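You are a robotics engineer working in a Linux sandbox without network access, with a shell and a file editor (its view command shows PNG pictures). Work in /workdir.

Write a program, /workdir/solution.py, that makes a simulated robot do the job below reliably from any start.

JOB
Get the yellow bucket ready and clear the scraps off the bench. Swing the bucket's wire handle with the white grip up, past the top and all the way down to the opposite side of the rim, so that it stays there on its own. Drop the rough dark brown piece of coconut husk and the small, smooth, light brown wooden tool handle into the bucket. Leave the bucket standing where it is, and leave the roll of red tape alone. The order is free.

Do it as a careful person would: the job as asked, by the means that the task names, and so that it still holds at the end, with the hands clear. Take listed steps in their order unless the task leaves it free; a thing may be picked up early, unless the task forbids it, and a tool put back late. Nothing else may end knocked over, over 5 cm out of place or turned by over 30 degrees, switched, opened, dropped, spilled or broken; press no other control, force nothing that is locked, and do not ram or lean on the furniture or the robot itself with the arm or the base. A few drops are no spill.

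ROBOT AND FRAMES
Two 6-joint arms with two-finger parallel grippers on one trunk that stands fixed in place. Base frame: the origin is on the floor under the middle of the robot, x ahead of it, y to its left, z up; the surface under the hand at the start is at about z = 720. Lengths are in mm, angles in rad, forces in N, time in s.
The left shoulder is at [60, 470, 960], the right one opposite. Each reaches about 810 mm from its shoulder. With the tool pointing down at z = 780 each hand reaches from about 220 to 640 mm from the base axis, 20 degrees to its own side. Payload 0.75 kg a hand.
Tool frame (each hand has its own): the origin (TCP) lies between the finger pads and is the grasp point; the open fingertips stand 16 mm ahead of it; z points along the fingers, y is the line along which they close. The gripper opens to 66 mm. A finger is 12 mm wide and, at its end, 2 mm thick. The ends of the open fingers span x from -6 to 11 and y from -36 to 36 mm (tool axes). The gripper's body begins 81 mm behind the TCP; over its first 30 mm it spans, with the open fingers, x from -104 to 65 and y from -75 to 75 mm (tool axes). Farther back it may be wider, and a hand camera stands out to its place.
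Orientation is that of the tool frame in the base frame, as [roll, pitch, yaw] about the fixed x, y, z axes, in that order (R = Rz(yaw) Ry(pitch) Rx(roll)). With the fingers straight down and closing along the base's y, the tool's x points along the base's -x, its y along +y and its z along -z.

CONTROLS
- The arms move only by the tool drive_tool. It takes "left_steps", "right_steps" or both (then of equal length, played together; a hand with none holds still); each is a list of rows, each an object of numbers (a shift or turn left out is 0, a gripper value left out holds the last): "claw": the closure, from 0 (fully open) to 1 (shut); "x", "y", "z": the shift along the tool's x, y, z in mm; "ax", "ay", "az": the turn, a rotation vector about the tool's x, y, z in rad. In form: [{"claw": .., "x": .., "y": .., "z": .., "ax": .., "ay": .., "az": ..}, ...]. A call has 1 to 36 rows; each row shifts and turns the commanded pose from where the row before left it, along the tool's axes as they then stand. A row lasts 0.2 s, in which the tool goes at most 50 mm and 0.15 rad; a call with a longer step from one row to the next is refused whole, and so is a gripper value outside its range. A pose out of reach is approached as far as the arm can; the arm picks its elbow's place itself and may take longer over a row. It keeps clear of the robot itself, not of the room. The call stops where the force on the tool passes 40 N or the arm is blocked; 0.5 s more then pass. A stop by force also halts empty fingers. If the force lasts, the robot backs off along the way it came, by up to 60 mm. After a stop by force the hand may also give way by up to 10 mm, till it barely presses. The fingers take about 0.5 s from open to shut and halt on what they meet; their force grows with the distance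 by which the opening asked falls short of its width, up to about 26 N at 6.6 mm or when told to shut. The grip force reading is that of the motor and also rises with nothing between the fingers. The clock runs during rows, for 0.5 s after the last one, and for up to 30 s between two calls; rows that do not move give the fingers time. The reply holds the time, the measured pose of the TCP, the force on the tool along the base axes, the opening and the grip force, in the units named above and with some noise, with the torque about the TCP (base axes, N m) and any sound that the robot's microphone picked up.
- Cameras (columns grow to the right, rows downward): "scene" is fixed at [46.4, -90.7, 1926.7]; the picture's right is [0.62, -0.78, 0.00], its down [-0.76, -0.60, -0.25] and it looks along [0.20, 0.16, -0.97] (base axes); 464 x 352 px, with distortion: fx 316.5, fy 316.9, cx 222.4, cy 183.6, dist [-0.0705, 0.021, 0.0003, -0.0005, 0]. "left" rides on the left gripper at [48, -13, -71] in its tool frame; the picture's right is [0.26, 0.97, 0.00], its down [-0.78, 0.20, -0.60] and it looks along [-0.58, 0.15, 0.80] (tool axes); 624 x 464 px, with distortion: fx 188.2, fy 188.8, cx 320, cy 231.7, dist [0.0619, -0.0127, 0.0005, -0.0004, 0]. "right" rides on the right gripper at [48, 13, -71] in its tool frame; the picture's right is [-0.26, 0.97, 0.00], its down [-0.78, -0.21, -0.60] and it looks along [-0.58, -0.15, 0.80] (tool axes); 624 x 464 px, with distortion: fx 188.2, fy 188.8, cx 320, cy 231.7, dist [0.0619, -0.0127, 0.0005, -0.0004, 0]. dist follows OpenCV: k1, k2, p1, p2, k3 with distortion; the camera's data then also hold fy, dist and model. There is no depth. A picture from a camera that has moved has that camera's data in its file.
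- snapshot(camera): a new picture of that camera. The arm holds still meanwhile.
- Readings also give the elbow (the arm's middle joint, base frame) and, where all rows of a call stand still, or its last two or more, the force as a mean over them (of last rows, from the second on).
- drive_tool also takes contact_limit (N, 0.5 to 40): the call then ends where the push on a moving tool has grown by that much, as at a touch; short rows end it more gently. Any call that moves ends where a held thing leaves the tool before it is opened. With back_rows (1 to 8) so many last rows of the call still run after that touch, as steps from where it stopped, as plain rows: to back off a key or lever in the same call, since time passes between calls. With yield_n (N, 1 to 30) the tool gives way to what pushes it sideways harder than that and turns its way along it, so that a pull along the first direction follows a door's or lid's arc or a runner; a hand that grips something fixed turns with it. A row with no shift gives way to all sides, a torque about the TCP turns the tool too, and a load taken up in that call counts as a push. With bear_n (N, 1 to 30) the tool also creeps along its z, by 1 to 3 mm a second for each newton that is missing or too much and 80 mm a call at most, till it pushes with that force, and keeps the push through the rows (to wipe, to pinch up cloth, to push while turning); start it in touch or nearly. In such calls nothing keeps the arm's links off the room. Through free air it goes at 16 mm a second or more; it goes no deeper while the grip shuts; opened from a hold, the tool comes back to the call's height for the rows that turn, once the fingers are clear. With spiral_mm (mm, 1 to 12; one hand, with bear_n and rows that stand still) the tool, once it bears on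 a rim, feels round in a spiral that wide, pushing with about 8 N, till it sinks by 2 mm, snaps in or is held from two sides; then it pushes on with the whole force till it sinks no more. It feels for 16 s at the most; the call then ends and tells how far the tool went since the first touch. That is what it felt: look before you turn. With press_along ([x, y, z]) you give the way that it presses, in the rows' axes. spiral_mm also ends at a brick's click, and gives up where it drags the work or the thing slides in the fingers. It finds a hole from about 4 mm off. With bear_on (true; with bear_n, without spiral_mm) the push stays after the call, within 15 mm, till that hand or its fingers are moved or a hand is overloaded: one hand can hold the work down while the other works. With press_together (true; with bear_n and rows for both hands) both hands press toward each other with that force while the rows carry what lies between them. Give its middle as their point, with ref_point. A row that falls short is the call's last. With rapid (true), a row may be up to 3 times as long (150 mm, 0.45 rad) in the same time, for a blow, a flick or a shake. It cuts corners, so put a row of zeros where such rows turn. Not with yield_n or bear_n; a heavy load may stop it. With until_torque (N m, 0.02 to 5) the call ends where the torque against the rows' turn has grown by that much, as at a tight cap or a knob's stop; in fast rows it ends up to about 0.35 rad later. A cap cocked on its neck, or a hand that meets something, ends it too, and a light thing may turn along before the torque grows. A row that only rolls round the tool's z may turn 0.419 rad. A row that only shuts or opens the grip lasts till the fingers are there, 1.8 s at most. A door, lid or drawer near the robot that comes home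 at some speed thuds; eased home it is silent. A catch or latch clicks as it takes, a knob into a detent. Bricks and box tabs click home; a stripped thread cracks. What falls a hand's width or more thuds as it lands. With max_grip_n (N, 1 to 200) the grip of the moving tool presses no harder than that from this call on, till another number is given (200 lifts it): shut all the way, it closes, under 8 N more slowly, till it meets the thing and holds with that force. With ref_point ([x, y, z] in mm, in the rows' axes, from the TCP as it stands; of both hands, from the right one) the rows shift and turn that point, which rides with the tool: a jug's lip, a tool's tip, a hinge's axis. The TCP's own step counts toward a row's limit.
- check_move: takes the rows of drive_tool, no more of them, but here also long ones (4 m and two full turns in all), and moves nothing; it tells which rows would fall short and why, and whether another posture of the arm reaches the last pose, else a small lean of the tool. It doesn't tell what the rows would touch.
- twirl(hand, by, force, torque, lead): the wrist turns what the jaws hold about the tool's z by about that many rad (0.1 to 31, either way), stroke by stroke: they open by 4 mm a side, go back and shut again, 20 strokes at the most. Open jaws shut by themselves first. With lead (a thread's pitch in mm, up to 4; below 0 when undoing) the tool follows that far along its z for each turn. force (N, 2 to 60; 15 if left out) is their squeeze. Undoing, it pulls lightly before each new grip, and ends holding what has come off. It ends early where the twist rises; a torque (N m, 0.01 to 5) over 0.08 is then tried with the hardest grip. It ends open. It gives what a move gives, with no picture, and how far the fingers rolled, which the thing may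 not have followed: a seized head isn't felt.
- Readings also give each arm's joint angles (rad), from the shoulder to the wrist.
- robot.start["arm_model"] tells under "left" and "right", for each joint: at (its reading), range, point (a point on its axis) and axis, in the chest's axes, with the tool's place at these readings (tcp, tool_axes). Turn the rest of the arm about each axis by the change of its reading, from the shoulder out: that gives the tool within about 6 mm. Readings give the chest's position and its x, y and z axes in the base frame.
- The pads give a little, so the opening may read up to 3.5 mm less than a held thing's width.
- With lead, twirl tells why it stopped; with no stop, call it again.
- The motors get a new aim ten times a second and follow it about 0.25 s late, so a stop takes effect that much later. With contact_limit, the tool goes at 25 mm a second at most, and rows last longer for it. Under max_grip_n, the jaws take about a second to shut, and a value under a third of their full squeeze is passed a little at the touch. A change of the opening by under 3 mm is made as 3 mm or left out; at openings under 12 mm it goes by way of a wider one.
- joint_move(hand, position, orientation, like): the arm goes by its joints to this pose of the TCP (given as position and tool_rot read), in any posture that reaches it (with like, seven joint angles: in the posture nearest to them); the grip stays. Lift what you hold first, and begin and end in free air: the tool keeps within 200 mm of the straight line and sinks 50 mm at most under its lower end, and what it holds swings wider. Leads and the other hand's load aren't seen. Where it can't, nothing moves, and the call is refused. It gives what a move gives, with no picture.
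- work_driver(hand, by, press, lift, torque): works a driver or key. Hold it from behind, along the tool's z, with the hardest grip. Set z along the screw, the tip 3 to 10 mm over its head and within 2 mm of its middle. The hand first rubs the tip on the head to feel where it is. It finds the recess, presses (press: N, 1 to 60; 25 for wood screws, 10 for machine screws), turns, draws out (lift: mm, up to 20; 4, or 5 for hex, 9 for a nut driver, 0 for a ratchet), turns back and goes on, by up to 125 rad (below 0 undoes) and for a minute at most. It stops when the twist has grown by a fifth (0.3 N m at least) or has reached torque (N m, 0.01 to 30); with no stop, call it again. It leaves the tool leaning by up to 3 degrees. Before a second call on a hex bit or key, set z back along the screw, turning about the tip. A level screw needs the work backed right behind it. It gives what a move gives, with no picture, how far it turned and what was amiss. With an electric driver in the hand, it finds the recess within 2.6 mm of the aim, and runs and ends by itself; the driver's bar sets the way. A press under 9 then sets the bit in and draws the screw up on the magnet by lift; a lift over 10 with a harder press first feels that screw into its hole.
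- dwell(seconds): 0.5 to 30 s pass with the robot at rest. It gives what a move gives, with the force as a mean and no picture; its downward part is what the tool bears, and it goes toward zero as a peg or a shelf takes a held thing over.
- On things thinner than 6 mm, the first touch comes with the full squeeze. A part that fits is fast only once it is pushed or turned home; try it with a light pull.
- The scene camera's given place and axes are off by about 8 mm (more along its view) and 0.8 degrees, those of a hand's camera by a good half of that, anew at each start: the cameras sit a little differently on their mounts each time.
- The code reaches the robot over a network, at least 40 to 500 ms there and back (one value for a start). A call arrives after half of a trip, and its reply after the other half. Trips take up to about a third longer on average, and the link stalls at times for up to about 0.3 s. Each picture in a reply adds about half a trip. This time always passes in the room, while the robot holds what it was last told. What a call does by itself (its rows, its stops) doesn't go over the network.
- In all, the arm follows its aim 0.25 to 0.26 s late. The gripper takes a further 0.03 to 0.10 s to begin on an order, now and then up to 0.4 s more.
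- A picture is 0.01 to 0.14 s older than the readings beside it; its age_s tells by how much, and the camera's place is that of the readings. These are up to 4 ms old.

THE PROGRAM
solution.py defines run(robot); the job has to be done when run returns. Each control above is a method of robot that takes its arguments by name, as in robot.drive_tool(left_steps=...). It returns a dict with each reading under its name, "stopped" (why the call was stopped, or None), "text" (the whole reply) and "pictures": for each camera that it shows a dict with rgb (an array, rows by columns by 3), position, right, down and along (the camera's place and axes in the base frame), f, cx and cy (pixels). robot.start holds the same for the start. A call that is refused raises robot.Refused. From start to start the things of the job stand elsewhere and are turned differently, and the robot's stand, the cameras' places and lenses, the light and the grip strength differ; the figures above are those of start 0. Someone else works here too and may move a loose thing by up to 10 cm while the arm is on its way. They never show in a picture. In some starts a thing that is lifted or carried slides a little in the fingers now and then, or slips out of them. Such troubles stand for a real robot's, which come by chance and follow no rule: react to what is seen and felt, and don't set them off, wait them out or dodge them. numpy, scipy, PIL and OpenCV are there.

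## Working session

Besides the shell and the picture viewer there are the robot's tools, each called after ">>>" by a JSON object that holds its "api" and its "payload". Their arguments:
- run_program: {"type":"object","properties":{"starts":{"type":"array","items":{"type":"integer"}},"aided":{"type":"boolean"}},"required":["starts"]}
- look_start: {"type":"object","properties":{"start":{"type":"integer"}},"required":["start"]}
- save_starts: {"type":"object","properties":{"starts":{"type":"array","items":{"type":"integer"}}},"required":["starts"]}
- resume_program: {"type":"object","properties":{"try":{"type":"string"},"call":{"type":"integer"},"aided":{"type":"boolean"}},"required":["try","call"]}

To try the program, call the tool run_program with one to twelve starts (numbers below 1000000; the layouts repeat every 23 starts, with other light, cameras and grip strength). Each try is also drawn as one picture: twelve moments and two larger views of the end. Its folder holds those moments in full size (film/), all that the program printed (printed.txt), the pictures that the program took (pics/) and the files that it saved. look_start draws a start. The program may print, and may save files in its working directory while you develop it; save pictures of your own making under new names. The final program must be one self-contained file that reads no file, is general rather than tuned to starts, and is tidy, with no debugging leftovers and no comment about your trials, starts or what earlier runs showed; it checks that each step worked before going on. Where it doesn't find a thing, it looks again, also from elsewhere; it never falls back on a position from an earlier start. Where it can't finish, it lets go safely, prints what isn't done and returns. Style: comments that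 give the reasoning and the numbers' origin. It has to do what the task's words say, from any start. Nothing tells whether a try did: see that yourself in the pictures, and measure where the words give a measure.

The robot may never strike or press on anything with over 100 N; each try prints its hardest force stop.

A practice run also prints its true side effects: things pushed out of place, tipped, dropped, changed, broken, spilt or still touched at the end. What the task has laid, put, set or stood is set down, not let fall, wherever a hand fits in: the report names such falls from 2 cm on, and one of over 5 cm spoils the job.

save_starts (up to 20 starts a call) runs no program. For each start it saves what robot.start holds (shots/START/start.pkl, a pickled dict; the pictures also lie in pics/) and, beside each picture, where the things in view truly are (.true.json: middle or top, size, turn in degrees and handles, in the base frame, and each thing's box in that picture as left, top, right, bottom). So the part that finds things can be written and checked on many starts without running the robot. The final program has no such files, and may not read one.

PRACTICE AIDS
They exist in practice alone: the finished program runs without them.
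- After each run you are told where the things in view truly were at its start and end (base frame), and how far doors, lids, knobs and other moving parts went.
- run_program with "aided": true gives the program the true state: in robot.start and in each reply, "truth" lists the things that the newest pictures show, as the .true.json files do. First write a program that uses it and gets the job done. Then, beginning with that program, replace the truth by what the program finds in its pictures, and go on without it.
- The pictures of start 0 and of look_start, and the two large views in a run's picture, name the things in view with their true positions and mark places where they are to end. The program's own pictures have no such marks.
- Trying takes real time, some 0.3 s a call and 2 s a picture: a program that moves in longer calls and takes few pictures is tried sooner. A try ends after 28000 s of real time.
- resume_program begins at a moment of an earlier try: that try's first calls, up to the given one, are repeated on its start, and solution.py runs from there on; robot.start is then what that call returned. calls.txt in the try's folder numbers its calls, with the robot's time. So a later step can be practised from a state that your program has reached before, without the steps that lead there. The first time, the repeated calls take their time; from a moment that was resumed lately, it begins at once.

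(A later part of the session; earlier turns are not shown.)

```bash
cd /workdir && cat mk.sh && cat src/a_head.py src/b_see.py
```

```text
cd /workdir; cat src/a_head.py src/b_see.py src/c_arm.py src/d_job.py > part.py
if [ "$1" = final ]; then cp part.py solution.py; else cat part.py src/z_dev.py > solution.py; fi
"""Swing a bucket's handle over to the far side and drop two scraps into the bucket.

The scene camera tells roughly where things are. It and the arms' readings are both off by more
than a grasp allows, so each hand first looks at the bucket from several sides, and the joints'
offsets are fitted to its outline. Every last approach is then aimed with the hand's own camera.
The handle is swung in loose jaws, since a firm hold would drag the light bucket about.

Lengths are in mm and angles in rad, unless a comment says degrees. A pose is a pair: the
TCP's position and the matrix of the tool's axes, both in the base frame.
"""
from dataclasses import dataclass
from itertools import product

import cv2
import numpy as np
from scipy.ndimage import map_coordinates
from scipy.optimize import least_squares
from scipy.spatial.transform import Rotation

UP = np.array([0.0, 0.0, 1.0])
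BENCH = 720.0

# The robot, from its description and its arm model.
SIDE = {"left": 1, "right": -1}
UPPER_ARM, FOREARM, HAND = 305.9, 300.0, 200.0
CRANK = np.arctan2(60, 300)  # the upper arm's lean when its joint reads zero
REACH = 590.0  # shoulder to wrist; short of a straight arm, so that corrections still fit
OPEN = 66.0
# The joints' ranges less a margin. The wrist stays bent one way, so it never has to flip.
JOINT_MIN = np.array([-2.9, -1.7, 0.3, -2.8, 0.25, -2.8])
JOINT_MAX = np.array([2.9, 1.15, 2.95, 2.8, 2.1, 2.8])
# How far each joint trails its command when it turns backward and forward: three quarters of
# what the readings show, so that making up for it never overshoots.
LAG = np.radians([[-0.2, -1.8, -0.4, -0.2, -0.4, -0.15], [0.2, 0.0, 0.4, 0.2, 0.15, 0.15]])
# Measured in pictures: the middle of the fingers' ends, and the plate that carries the arms.
TIP = np.array([3.5, 0.0, 16.0])
PLATE_FRONT, PLATE_BOTTOM, PLATE_TOP = 178.0, 785.0, 838.0

# The bucket and its handle, measured in pictures.
FOOT_RADIUS, RIM_RADIUS, RIM_Z = 103.0, 139.0, BENCH + 265
HINGE_Z = BENCH + 245
BAIL_RADIUS = 149.0  # hinge to the middle of the white grip
REST = -3  # degrees: on either side the handle rests this far under the level
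GRIP_RADIUS, GRIP_LENGTH = 10.0, 92.0
HOOK_TILT = 12  # degrees: nearly level fingers get under the grip, and the hand clears the plate
PLAY = 9.0  # between the grip and each finger in the swing: more than the hand strays

WOOD, HUSK = "wooden tool handle", "piece of coconut husk"
# Length, width and height for each way of lying: the husk stands on edge or lies flat.
SHAPES = {WOOD: [(75, 25, 25)], HUSK: [(139, 27, 56), (139, 56, 27)]}
SURE = 2.5  # a scrap in full view has a misfit under 2, brown clutter one over 3
HOVER = (55.0, 120.0)  # the hand stops this far from a grasp to look


class Setback(Exception):
    """A step did not work; the caller may look again and repeat it."""


# ---------------------------------------------------------------- geometry

def unit(v):
    v = np.asarray(v, float)
    return v / np.linalg.norm(v, axis=-1, keepdims=True)


def at_height(point, z):
    return np.array([point[0], point[1], z])


def rotation(vector):
    return Rotation.from_rotvec(vector).as_matrix()


def turn_between(axes, to_axes):
    return Rotation.from_matrix(to_axes @ axes.T).as_rotvec()


def rot_y(a):
    return np.array([[np.cos(a), 0, np.sin(a)], [0, 1, 0], [-np.sin(a), 0, np.cos(a)]])


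def rot_z(a):
    return np.array([[np.cos(a), -np.sin(a), 0], [np.sin(a), np.cos(a), 0], [0, 0, 1]])


def tool_axes(pointing, closing):
    z = unit(pointing)
    y = unit(closing - z * np.dot(closing, z))
    return np.column_stack([np.cross(y, z), y, z])


DOWN = tool_axes(-UP, np.array([0, 1, 0]))
CAMERA_DOWN = rot_y(np.radians(30)) @ DOWN  # the camera looks about that much across the fingers


def line(start, end, step=30.0):
    """Poses on the straight way from start (left out) to end, one for each row."""
    shift, turn = end[0] - start[0], turn_between(start[1], end[1])
    n = 1 + int(max(np.linalg.norm(shift) / step, np.linalg.norm(turn) / 0.12))
    return [(start[0] + shift * k / n, rotation(turn * k / n) @ start[1]) for k in range(1, n + 1)]


def disc(size):
    return cv2.getStructuringElement(cv2.MORPH_ELLIPSE, (size, size))


def morph(mask, operation, size):
    return cv2.morphologyEx(mask.astype(np.uint8), operation, disc(size)) > 0


def blobs(mask, least):
    """The connected parts of a mask with at least so many pixels, largest first."""
    _, labels, stats, _ = cv2.connectedComponentsWithStats(mask.astype(np.uint8))
    areas = stats[1:, cv2.CC_STAT_AREA]
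    return [labels == k + 1 for k in np.argsort(-areas) if areas[k] >= least]


def outline(blob):
    contours, _ = cv2.findContours(blob.astype(np.uint8), cv2.RETR_EXTERNAL, cv2.CHAIN_APPROX_NONE)
    return np.vstack(contours)[:, 0]


def pixels(mask):
    return np.argwhere(mask)[:, ::-1]


def sample(image, where, outside=0.0):
    return map_coordinates(image.astype(np.float32), [where[..., 1], where[..., 0]],
                           order=1, cval=outside)


# ---------------------------------------------------------------- seeing

class View:
    """A picture with its camera's geometry and with colours freed of light and cast."""

    def __init__(self, picture):
        self.eye = np.array(picture["position"], float)
        self.axes = np.array([picture["right"], picture["down"], picture["along"]], float)
        self.focal = np.array([picture["f"], picture.get("fy", picture["f"])])
        self.middle = np.array([picture["cx"], picture["cy"]])
        self.dist = np.array(picture.get("dist", np.zeros(5)), float)
        self.rgb = cv2.GaussianBlur(np.asarray(picture["rgb"], np.float32), (0, 0), 0.8)
        self.blind = np.zeros(self.rgb.shape[:2], bool)  # where the hand's own fingers are

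        # Log ratios don't change with brightness, and the grey bench and floor give their zero.
        # As (redness, yellowness) both scraps read (0.19, 0.19), the bucket (0.25, 0.4 to 3),
        # the tape (0.7, 0) and the pale planks behind the bench (0.08, 0.15).
        red, self.light, blue = np.moveaxis(np.log(self.rgb + 6), 2, 0)
        redness, yellowness = red - self.light, self.light - blue
        grey = (abs(redness) < 0.25) & (abs(yellowness) < 0.25)
        grey &= (self.rgb[..., 1] > 60) & (self.rgb[..., 1] < 215)
        self.redness = redness - (np.median(redness[grey]) if grey.any() else 0)
        self.yellowness = yellowness - (np.median(yellowness[grey]) if grey.any() else 0)
        least = np.where(self.rgb[..., 1] > 235, 0.12, 0.35)  # overexposed yellow is pale
        self.yellow = (self.yellowness > least) & (self.yellowness > 1.8 * self.redness)
        self.yellow &= self.redness > -0.15

    def _distort(self, xy):
        k1, k2, p1, p2, k3 = self.dist
        x, y = xy[..., 0], xy[..., 1]
        r2 = np.minimum(x * x + y * y, 5.0)  # past the corners the polynomial folds back
        gain = 1 + r2 * (k1 + r2 * (k2 + r2 * k3))
        return np.stack([x * gain + 2 * p1 * x * y + p2 * (r2 + 2 * x * x),
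                         y * gain + 2 * p2 * x * y + p1 * (r2 + 2 * y * y)], -1)

    def project(self, points):
        local = (points - self.eye) @ self.axes.T
        xy = np.clip(local[..., :2] / np.maximum(local[..., 2:], 1e-3), -9, 9)
        return self._distort(xy) * self.focal + self.middle

    def rays(self, where):
        seen = (where - self.middle) / self.focal
        xy = seen.copy()
        for _ in range(12):
            xy += seen - self._distort(xy)
        return unit(np.c_[xy, np.ones(len(xy))] @ self.axes)

    def on_level(self, where, z):
        rays = self.rays(where)
        return self.eye + rays * (z - self.eye[2]) / np.minimum(rays[:, 2:], -1e-3)


def finger_edges(sign):
    """One open finger's outline as its camera sees it: its end, its pad's edge and its back's.

    Each edge is given by points and by the way out of the finger, in tool axes. The slopes
    come from a fit to pictures of the fingers.
    """
    end = [[x, sign * 33, 16] for x in np.linspace(0, 7, 8)]
    pad = [[-1.3 - 0.356 * s, sign * (33 + 0.097 * s), 16 - s] for s in np.linspace(1, 40, 12)]
    back = [[8.3 + 0.197 * s, sign * (35.6 + 0.44 * s), 16 - s] for s in np.linspace(1, 28, 12)]
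    return [(np.array(end), [0, -0.5 * sign, 0.85]), (np.array(pad), [-0.7, -0.7 * sign, 0]),
            (np.array(back), [0.7, 0.7 * sign, 0])]


def measure_mount(view, pose):
    """How far a hand's camera sits from its given place (tool axes), and what its fingers hide.

    The camera is shifted until the fingers' known outline lies on dark-to-light edges.
    """
    position, axes = pose
    edges = finger_edges(1) + finger_edges(-1)
    points = np.vstack([p for p, _ in edges])
    outward = np.vstack([np.tile(out, (len(p), 1)) for p, out in edges])

    def seen(local):
        return view.project(position + local @ axes.T)

    shift = np.zeros(3)
    for count, step, width in ((9, 2.0, 1.5), (5, 0.6, 0.7), (4, 0.2, 0.5)):
        shifts = shift + step * np.array(list(product(range(-count, count + 1), repeat=3)))
        light = cv2.GaussianBlur(view.light, (0, 0), 1.3 * width)
        local = points - shifts[:, None]
        contrast = (sample(light, seen(local + width * outward))
                    - sample(light, seen(local - width * outward)))
        shift = shifts[np.tanh(contrast / 0.8).mean(1).argmax()]

    blind = np.zeros(view.blind.shape, np.uint8)
    for sign in (1, -1):
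        end, pad, back = (seen(p - shift) for p, _ in finger_edges(sign))
        far = [edge[0] + 15 * (edge[-1] - edge[0]) for edge in (pad, back)]
        cv2.fillConvexPoly(blind, cv2.convexHull(np.int32(np.vstack([end, pad, back, *far]))), 1)
    return shift, morph(blind, cv2.MORPH_DILATE, 7)


def find_bucket(view):
    """The middle of the bucket's rim in a view from above, or None.

    A circle of the rim's size is laid on the yellow outline; an arm may hide half of it.
    """
    parts = blobs(morph(view.yellow & ~view.blind, cv2.MORPH_OPEN, 5), 500)
    if not parts:
        return None
    edge = view.on_level(outline(parts[0]), RIM_Z)[:, :2]
    centres = edge.mean(0) + np.array(list(product(range(-140, 141, 4), repeat=2)))
    votes = (abs(np.linalg.norm(edge[::2] - centres[:, None], axis=2) - RIM_RADIUS) < 5).sum(1)
    fit = least_squares(lambda c: np.linalg.norm(edge - c, axis=1) - RIM_RADIUS,
                        centres[votes.argmax()], loss="cauchy", f_scale=4)
    spokes = (edge - fit.x)[abs(fit.fun) < 8]
    sectors = np.unique(np.degrees(np.arctan2(spokes[:, 1], spokes[:, 0])) // 10)
    return at_height(fit.x, RIM_Z) if len(sectors) >= 18 else None


def outline_rays(view):
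    """Rays through the bucket's outline, where neither fingers nor the picture's edge cut it."""
    yellow = morph(morph(view.yellow & ~view.blind, cv2.MORPH_OPEN, 5), cv2.MORPH_CLOSE, 11)
    parts = blobs(yellow, 2000)
    edge = outline(parts[0])[::4] if parts else np.zeros((0, 2), int)
    free = np.zeros_like(yellow)
    free[3:-60, 3:-3] = True  # the hand's body fills the lowest rows
    free &= ~morph(view.blind, cv2.MORPH_DILATE, 15)
    return view.rays(edge[free[edge[:, 1], edge[:, 0]]])


def outline_misses(eye, rays, bucket):
    """The angle by which each ray passes outside the bucket, which is a cone with a lip."""
    turns = np.radians(np.arange(0, 360, 6))
    circle = np.c_[np.cos(turns), np.sin(turns), 0 * turns]
    misses = []
    for rings in (((FOOT_RADIUS, BENCH + 3), (RIM_RADIUS - 6, RIM_Z)),
                  ((RIM_RADIUS + 1, RIM_Z - 11), (RIM_RADIUS - 1, RIM_Z))):
        points = unit(np.vstack([at_height(bucket, z) + r * circle for r, z in rings]) - eye)
        facing = points @ tool_axes(points.mean(0), points[0])
        flat = np.float32(facing[:, :2] / np.maximum(facing[:, 2:], 0.01))
        hull = points[cv2.convexHull(flat, returnPoints=False)[:, 0]]
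        misses.append((rays @ unit(np.cross(np.roll(hull, -1, 0), hull)).T).max(1))
    return np.min(misses, 0)


def find_swing_direction(view, bucket):
    """The level direction from a grip that rests on the near side to the bucket's middle, or None.

    From above, the grip is a pale stretch of 34 degrees on a ring just outside the rim.
    """
    headings = np.arange(-75, 76)

    def pale(radii, offsets):
        turns = np.radians(headings + np.array(offsets)[:, None])
        ring = np.multiply.outer(radii, np.stack([np.cos(turns), np.sin(turns), 0 * turns], -1))
        blue = sample(view.rgb[..., 2], view.project(at_height(bucket, HINGE_Z) - ring))
        return np.log(blue.mean((0, 1)) + 20)  # yellow has next to no blue

    on, outside = range(150, 159, 2), range(168, 175, 2)
    steps = [pale(on, s * np.arange(12, 17)) - pale(on, s * np.arange(18, 23)) for s in (1, -1)]
    steps.append(pale(on, range(-14, 15)) - pale(outside, range(-14, 15)))
    score = np.cbrt(np.clip(steps, 0, None).prod(0))
    heading = np.radians(headings[score.argmax()])
    return np.array([np.cos(heading), np.sin(heading), 0]) if score.max() > 0.14 else None


def find_grip(view, guess, along):
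    """The middle of the grip, seen square on against the bucket's yellow wall, or None.

    A rounded bar of the grip's size is fitted to its outline, which also gives the distance.
    """
    # White has much blue; the wall and the shadow under the lip have next to none. The edge lies
    # about halfway between the most and the least blue around it.
    blue = view.rgb[..., 2]
    most, least = cv2.dilate(blue, disc(7)), cv2.erode(blue, disc(11))
    bar = (view.yellowness < 0.6) & (blue > 30) & ~view.blind
    bar &= (blue > 0.4 * most + 0.6 * least) | ~morph(view.yellow | ~bar, cv2.MORPH_DILATE, 5)
    bar &= morph(view.yellow, cv2.MORPH_CLOSE, 61)
    near_wall = morph(morph(view.yellow & ~view.blind, cv2.MORPH_OPEN, 5), cv2.MORPH_DILATE, 19)
    width = 2 * GRIP_RADIUS * view.focal[0] / np.linalg.norm(guess - view.eye)
    half = GRIP_LENGTH / 2 - GRIP_RADIUS

    def misses(values, rays):
        """By how many pixels each ray misses the bar's outline, and where along the bar."""
        axis, centre = unit(along + values[3] * UP), values[:3] - view.eye
        offset, slope = np.cross(rays, centre), np.cross(rays, axis)
        place = np.clip(-(offset * slope).sum(1) / (slope * slope).sum(1), -half, half)[:, None]
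        miss = np.linalg.norm(offset + place * slope, axis=1) - GRIP_RADIUS
        return miss / np.linalg.norm(centre + place * axis, axis=1) * view.focal[0], place

    # An opening by over half of the grip's width takes the wire off it.
    for blob in blobs(morph(bar, cv2.MORPH_OPEN, int(0.6 * width) | 1), 400):
        edge = outline(blob)
        edge = edge[sample(near_wall, edge) > 0.5]
        if len(edge) < 80:
            continue
        rays = view.rays(edge)
        start = view.eye + unit(rays.mean(0)) * np.linalg.norm(guess - view.eye)
        fit = least_squares(lambda v: misses(v, rays)[0], [*start, 0], loss="soft_l1")
        place = misses(fit.x, rays)[1][abs(fit.fun) < 2]
        both_ends = min((place == half).sum(), (place == -half).sum()) >= 8
        if both_ends and np.median(abs(fit.fun)) < 1.5 and np.linalg.norm(fit.x[:3] - guess) < 70:
            return fit.x[:3]
    return None


def sees_wire_down(view, bucket, side):
    """Whether a view of a lug shows the wire running from it, under the lip, toward that side.

    A handle 10 degrees short of its rest would have most of this stretch over the band searched.
    """
    wall = cv2.morphologyEx(view.yellowness, cv2.MORPH_CLOSE, disc(11))
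    wire = (view.yellowness < 0.55 * wall) & (wall > 0.35) & ~view.blind
    lug = np.cross(UP, side) * np.sign(np.cross(UP, side) @ (view.eye - bucket))
    turns = np.radians(np.arange(16, 46, 2))[:, None]
    path = at_height(bucket, HINGE_Z) + BAIL_RADIUS * (np.cos(turns) * lug + np.sin(turns) * side)
    band = path + np.arange(-16, 7, 2)[:, None, None] * UP
    return sample(wire, view.project(band)).max(0).mean() > 0.6


def sees_inside(view, bucket, kind):
    """Whether a view from over the bucket shows this scrap on its floor."""
    cells = np.stack(np.meshgrid(*[np.arange(-120, 121, 2.0)] * 2, [0]), -1)[:, :, 0]
    where = view.project(at_height(bucket, BENCH + 20) + cells)
    floor = (np.linalg.norm(cells, axis=2) < 115) & (sample(view.blind, where, outside=1) < 0.3)
    if not floor.any():
        return False
    light, yellowness, redness = (sample(m, where) for m in
                                  (view.light, view.yellowness, view.redness))
    # Both scraps are far less yellow than the floor, and the husk is far darker too.
    hue = yellowness - redness
    brown = floor & (hue < 0.45 * np.percentile(hue[floor], 70))
    dark = light < np.percentile(light[floor], 70) - 0.75
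    if kind == HUSK:
        return bool(blobs(morph(brown & dark, cv2.MORPH_OPEN, 5), 450))
    return bool(blobs(morph(brown & ~dark, cv2.MORPH_OPEN, 7), 100))


@dataclass
class Scrap:
    centre: np.ndarray
    along: np.ndarray
    size: tuple
    misfit: float  # about 1 when the outline has just the expected size
    whole: bool  # False when part of it may be hidden


# The part of the bench that the arms can reach, as a map with cells of 2 mm.
BENCH_MAP = np.stack(np.meshgrid(np.arange(130, 700, 2.0), np.arange(-700, 600, 2.0),
                                 [BENCH + 20], indexing="ij"), -1)[:, :, 0]


def find_tape(view):
    """The middle of the red tape, a ring 62 mm wide, or None."""
    red = (view.redness > 0.4) & (abs(view.yellowness) < 0.15) & ~view.blind
    for blob in blobs(sample(red, view.project(BENCH_MAP)) > 0.5, 250):
        points = BENCH_MAP[blob]
        spokes = np.linalg.norm(points - points.mean(0), axis=1)
        if 18 < spokes.mean() < 34 and spokes.max() < 50:
            return points.mean(0)
    return None


def find_scraps(view, kind):
    """Brown patches on the grey bench that have this scrap's size and shade, best first."""
    where = view.project(BENCH_MAP)
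    redness, yellowness, light = (sample(m, where) for m in
                                  (view.redness, view.yellowness, view.light))
    # The blurred fringes of the bucket and the tape pass through brown, so they count as hidden.
    vivid = morph((view.yellowness > 0.7) | (view.redness > 0.5), cv2.MORPH_OPEN, 3)
    hidden = sample(view.blind | morph(vivid, cv2.MORPH_DILATE, 5), where, outside=1) > 0.3
    brown = (redness > 0.11) & (yellowness > 0.09) & (redness < yellowness + 0.1) & ~hidden
    brown = morph(morph(brown, cv2.MORPH_CLOSE, 3), cv2.MORPH_OPEN, 5)  # cables are thinner
    found = []
    for blob in blobs(brown, 100):
        around = morph(blob, cv2.MORPH_DILATE, 17) & ~morph(blob, cv2.MORPH_DILATE, 5) & ~hidden
        if around.sum() < 50 or (redness + yellowness < 0.17)[around].mean() < 0.5:
            continue
        if not (0.14 < np.median(redness[blob]) < 0.3 and np.median(yellowness[blob]) < 0.45):
            continue
        # The wood is about 0.3 lighter than the bench around it, the husk 0.4 darker.
        shade = np.median(light[blob]) - np.median(light[around])
        darkest, lightest = (0.15, 0.8) if kind == WOOD else (-1.0, -0.05)
        wrong_shade = max(0, darkest - shade, shade - lightest)
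        # A heap of red and yellow cable is brown only on average, and ragged in outline.
        mottle = np.subtract(*np.percentile((redness - yellowness)[blob], [75, 25]))
        ragged = max(0, 1 - blob.sum() / cv2.contourArea(cv2.convexHull(outline(blob))))
        whole = not (morph(blob, cv2.MORPH_DILATE, 5) & hidden).any()
        for size in SHAPES[kind]:
            rays = BENCH_MAP[blob] - view.eye
            points = view.eye + rays * (BENCH + size[2] / 2 - view.eye[2]) / rays[:, 2:]
            # Taken as an ellipsoid, a slanting view adds a known part of its height to its spread.
            slant = rays.mean(0)[:2] / rays.mean(0)[2] * size[2] / 4
            spread = np.cov(points[:, :2].T)
            along = np.linalg.eigh(spread - np.outer(slant, slant))[1][:, 1]
            across = np.array([-along[1], along[0]])
            longer, wider = (np.log(np.sqrt(d @ spread @ d) / np.hypot(extent / 4, d @ slant))
                             for d, extent in ((along, size[0]), (across, size[1])))
            if not whole:
                longer, wider = max(longer, longer / 3), max(wider, wider / 2)
            misfit = np.linalg.norm([longer / 0.12, wider / 0.2, wrong_shade / 0.08,
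                                     mottle / 0.04, ragged / 0.08, not whole])
            if misfit < 3.5:
                found.append(Scrap(points.mean(0), at_height(along, 0), size, misfit, whole))
    return sorted(found, key=lambda scrap: scrap.misfit)
```

```bash
cd /workdir && cat src/c_arm.py
```

```text
# ---------------------------------------------------------------- arms and free space

def shoulder(hand):
    return np.array([60.0, 470.0 * SIDE[hand], 960.0])


def rest_pose(hand):
    return np.array([300.0, 470.0 * SIDE[hand], 1140.0]), DOWN


def elbow_at(hand, joints):
    return shoulder(hand) + UPPER_ARM * (rot_z(joints[0]) @ rot_y(joints[1] + CRANK))[:, 2]


def pose_at(hand, joints):
    forearm = rot_z(joints[0]) @ rot_y(joints[1] + joints[2])
    axes = forearm @ rot_z(joints[3]) @ rot_y(joints[4]) @ rot_z(joints[5])
    return elbow_at(hand, joints) + FOREARM * forearm[:, 2] + HAND * axes[:, 2], axes


def joints_for(hand, pose):
    """The six joint angles for a pose, elbow up; a pose out of reach gives a straight arm."""
    wrist = pose[0] - HAND * pose[1][:, 2] - shoulder(hand)
    far = np.clip(np.linalg.norm(wrist), 50, UPPER_ARM + FOREARM - 0.01)
    heading, slope = np.arctan2(wrist[1], wrist[0]), np.arctan2(np.hypot(*wrist[:2]), wrist[2])
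    upper = slope - np.arccos((UPPER_ARM**2 + far**2 - FOREARM**2) / (2 * UPPER_ARM * far)) - CRANK
    fore = slope + np.arccos((FOREARM**2 + far**2 - UPPER_ARM**2) / (2 * FOREARM * far))
    m = (rot_z(heading) @ rot_y(fore)).T @ pose[1]
    return np.array([heading, upper, fore - upper, np.arctan2(m[1, 2], m[0, 2]),
                     np.arccos(np.clip(m[2, 2], -1, 1)), np.arctan2(m[2, 1], -m[2, 0])])


def reachable(hand, pose):
    if np.linalg.norm(pose[0] - HAND * pose[1][:, 2] - shoulder(hand)) > REACH:
        return False
    joints = joints_for(hand, pose)
    return bool((joints > JOINT_MIN).all() and (joints < JOINT_MAX).all())


def hand_balls(hand, opening=OPEN, load=()):
    """Balls (x, y, z, radius in tool axes) that cover a hand; the first six are its fingers."""
    finger = [(3.5, 2, 11, 5), (2, 7, -4, 11), (0, 16, -29, 18), (0, 20, -54, 24), (0, 18, -85, 26)]
    balls = [(x, s * (opening / 2 + y), z, r) for x, y, z, r in finger for s in (1, -1)]
    balls += [(0, 40, -100, 32), (0, -40, -100, 32),  # the fingers' rail
              (48, -13 * SIDE[hand], -75, 20),  # the camera
              (-45, 0, -118, 28), (-82, 0, -112, 36),  # the bracket opposite to it
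              (0, 0, -140, 45), (0, 0, -HAND, 45)]  # the motor and the wrist
    return np.array([*balls, *load], float)


class Room:
    """What the arms have to keep clear of."""

    def __init__(self):
        self.bucket = None
        self.tape = None

    def gaps(self, centres, radii):
        """Each ball's distance from the robot's plate, the bucket and the tape."""
        x, z = centres[:, 0], centres[:, 2]
        gaps = [np.hypot(np.maximum(x - PLATE_FRONT, 0), z - np.clip(z, PLATE_BOTTOM, PLATE_TOP))]
        if self.bucket is not None:
            r = np.linalg.norm((centres - self.bucket)[:, :2], axis=1)
            wall = np.interp(z, [BENCH, RIM_Z], [FOOT_RADIUS, RIM_RADIUS - 6])
            gaps.append(np.hypot(r - wall, np.maximum(z - RIM_Z, 0)) - 2)
            gaps.append(np.hypot(r - RIM_RADIUS - 3, z - HINGE_Z - 5) - 14)  # lip and handle
        if self.tape is not None:
            r = np.linalg.norm((centres - self.tape)[:, :2], axis=1)
            gaps.append(np.hypot(np.maximum(r - 31, 0), np.maximum(z - BENCH - 19, 0)))
        return np.min(gaps, 0) - radii

    def clearance(self, hand, pose, balls, bench=True):
        """The least distance of a hand and its forearm from anything, with or without the bench."""
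        centres, radii = pose[0] + balls[:, :3] @ pose[1].T, balls[:, 3]
        # The arm's own base is a post about 150 mm wide up to just over the shoulder.
        post = centres - shoulder(hand)
        own = np.hypot(np.hypot(post[:, 0], post[:, 1]), np.maximum(post[:, 2], 0)) - 75 - radii
        forearm = np.linspace(pose[0] - HAND * pose[1][:, 2],
                              elbow_at(hand, joints_for(hand, pose)), 7)
        centres, radii = np.vstack([centres, forearm]), np.r_[radii, [38.0] * 7]
        least = min(self.gaps(centres, radii).min(), own.min())
        return min(least, (centres[:, 2] - radii).min() - BENCH) if bench else least


class Arm:
    """One arm with its hand and camera.

    The joints are soft and stick, so the hand rests up to 2 cm off its command. Every move is
    therefore reckoned from the measured pose: an offset that stays the same then drops out.
    """

    def __init__(self, robot, hand, room):
        self.robot, self.hand, self.room = robot, hand, room
        self.offsets = np.zeros(6)  # the true joint angles less the read ones
        self.lag = np.zeros(6)  # the commanded joint angles less the read ones
        self.mount_shift = self.blind = None
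        self.load = ()  # balls around what the hand holds
        self._read(robot.start)
        self.row_axes = self.reading[1]  # rows are given in the axes of the commanded pose

    def _read(self, reply):
        axes = Rotation.from_euler("xyz", reply[f"{self.hand}_tool_rot"]).as_matrix()
        self.reading = np.array(reply[f"{self.hand}_position"], float), axes
        self.joints = joints_for(self.hand, self.reading)
        self.gap = reply[f"{self.hand}_finger_gap"]

    @property
    def pose(self):
        return pose_at(self.hand, self.joints + self.offsets)

    def move(self, poses, opening=None, **options):
        """Pass through the poses, leading each joint by the lag for the way that it turns."""
        rows, joints, lag, axes = [], self.joints, self.lag, self.row_axes
        last = pose_at(self.hand, joints + lag)
        for pose in poses:
            wanted = joints_for(self.hand, pose) - self.offsets
            joints, lag = wanted, np.clip(lag + 5 * (wanted - joints), *LAG)
            for aim in line(last, pose_at(self.hand, joints + lag), 45):
                turn = turn_between(last[1], aim[1])
                values = [*((aim[0] - last[0]) @ axes), *(turn @ axes)]
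                rows.append(dict(zip(("x", "y", "z", "ax", "ay", "az"), map(float, values))))
                axes, last = rotation(turn) @ axes, aim
        if opening is not None:
            rows[0]["claw"] = float(1 - opening / OPEN)
        for first in range(0, len(rows), 36):
            steps = {f"{self.hand}_steps": rows[first:first + 36]}
            try:
                reply = self.robot.drive_tool(**steps, **options)
            except self.robot.Refused as refusal:
                self.row_axes = self.reading[1]
                raise Setback(f"a move was refused: {refusal}") from refusal
            self._read(reply)
            if reply["stopped"]:
                break
        if reply["stopped"] or np.linalg.norm(turn_between(axes, self.reading[1])) > 0.17:
            self.row_axes, self.lag = self.reading[1], np.zeros(6)
            raise Setback(reply["stopped"] or f"the {self.hand} arm fell short")
        self.row_axes, self.lag = axes, np.clip(joints + lag - self.joints, *LAG)

    def straight(self, pose, step=30.0, opening=None):
        self.move(line(self.pose, pose, step), opening)

    def settle(self, pose, within=3.0, step=15.0):
        """Go straight to a pose, then work off what the joints' friction has left over."""
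        for _ in range(4):
            self.straight(pose, step)
            if self.distance_to(pose) < within:
                return
        if self.distance_to(pose) > within + 6:
            raise Setback(f"the {self.hand} hand doesn't get to its place")

    def distance_to(self, pose):
        return np.linalg.norm(self.pose[0] - pose[0])

    def fingers(self, opening, force=200):
        self.move([self.pose], opening, max_grip_n=force)

    def release(self):
        self.load = ()
        if self.gap < OPEN - 3:
            self.fingers(OPEN)

    def holds(self):
        """Whether the shut fingers are kept apart; neither scrap is under 20 mm thick."""
        return bool(self.load) and self.gap > 10

    def travel(self, goal, margin=45.0):
        """Go to a distant pose by turning the joints evenly, over a detour if there is no room."""
        balls = hand_balls(self.hand, self.gap, self.load)

        def clearance(pose):
            return self.room.clearance(self.hand, pose, balls)

        def way_through(stops):
            poses = []
            for start, end in zip(stops, stops[1:]):
                a, b = joints_for(self.hand, start), joints_for(self.hand, end)
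                fine = [pose_at(self.hand, q) for q in np.linspace(a, b, 9)]
                rows = 8 * max(max(np.linalg.norm(q[0] - p[0]) / 32,
                                   np.linalg.norm(turn_between(p[1], q[1])) / 0.11)
                               for p, q in zip(fine, fine[1:]))
                poses += [pose_at(self.hand, q) for q in np.linspace(a, b, int(rows) + 2)[1:]]
            return poses

        def ways_out(pose):
            back = -pose[1][:, 2]
            shifts = (90 * back, 120 * UP, 60 * back + 160 * UP, 280 * UP, 120 * back + 240 * UP)
            outs = [(pose[0] + shift, pose[1]) for shift in shifts]
            return [[]] + [[out] for out in outs if reachable(self.hand, out)]

        enough = min(margin, clearance(self.pose) - 2, clearance(goal) - 2)
        routes = product(ways_out(self.pose), ([], [rest_pose(self.hand)]), ways_out(goal))
        ways = sorted((way_through([self.pose, *a, *b, *c, goal]) for a, b, c in routes), key=len)
        best, best_room = None, min(10.0, enough - 3)
        for way in ways:
            room = min(map(clearance, way))
            if room > best_room:
                best, best_room = way, room
            if room >= enough:
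                break
        if best is None:
            raise Setback(f"no free way for the {self.hand} arm")
        self.move(best)

    def park(self):
        goal = rest_pose(self.hand)
        if self.distance_to(goal) > 70 or np.linalg.norm(turn_between(self.pose[1], goal[1])) > 0.2:
            self.travel(goal)

    def look(self):
        """A view from the open hand. The first one, taken over the bench, measures the mount."""
        self.move([self.pose])  # a row at rest, so that the picture is as new as the readings
        view = View(self.robot.snapshot(camera=self.hand)["pictures"][self.hand])
        if self.blind is None:
            self.mount_shift, self.blind = measure_mount(view, self.reading)
        position, axes = self.pose
        eye = (view.eye - self.reading[0]) @ self.reading[1] + self.mount_shift
        view.eye, view.axes = position + axes @ eye, view.axes @ self.reading[1] @ axes.T
        view.blind = self.blind
        return view

    def look_from(self, pose):
        self.travel(pose)
        return self.look()


def fit_offsets(sightings, guess):
    """Both arms' joint offsets and the bucket's place, such that all its outlines agree.

    A sighting is a hand, its joint angles, and its camera's place and outline rays in tool axes.
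    """
    def unpack(values):
        offsets = dict(zip(SIDE, np.radians(values[:12]).reshape(2, 6)))
        return offsets, guess + at_height(values[12:], 0)

    def misses(values):
        offsets, bucket = unpack(values)
        for hand, joints, eye, rays in sightings:
            position, axes = pose_at(hand, joints + offsets[hand])
            yield np.degrees(outline_misses(position + axes @ eye, rays @ axes.T, bucket))

    # The long links are off by about a degree, the wrists by three, the scene camera by 15 mm.
    usual = np.array(2 * [1, 1, 1, 3, 3, 3] + [15, 15])

    def errors(values, scale):
        miss = np.concatenate(list(misses(values))) / scale
        return np.r_[np.sign(miss) * np.sqrt(np.log1p(miss**2)) / 3, values / usual]

    values = np.zeros(14)
    for scale in (3, 1, 0.35):  # degrees; a ray that misses by far more is a cable or a highlight
        values = least_squares(errors, values, args=(scale,), x_scale=usual, max_nfev=25).x
    if np.median(np.concatenate(list(misses(values)))**2) > 0.5**2:
        raise Setback("the hands' views of the bucket don't agree")
    return unpack(values)
```

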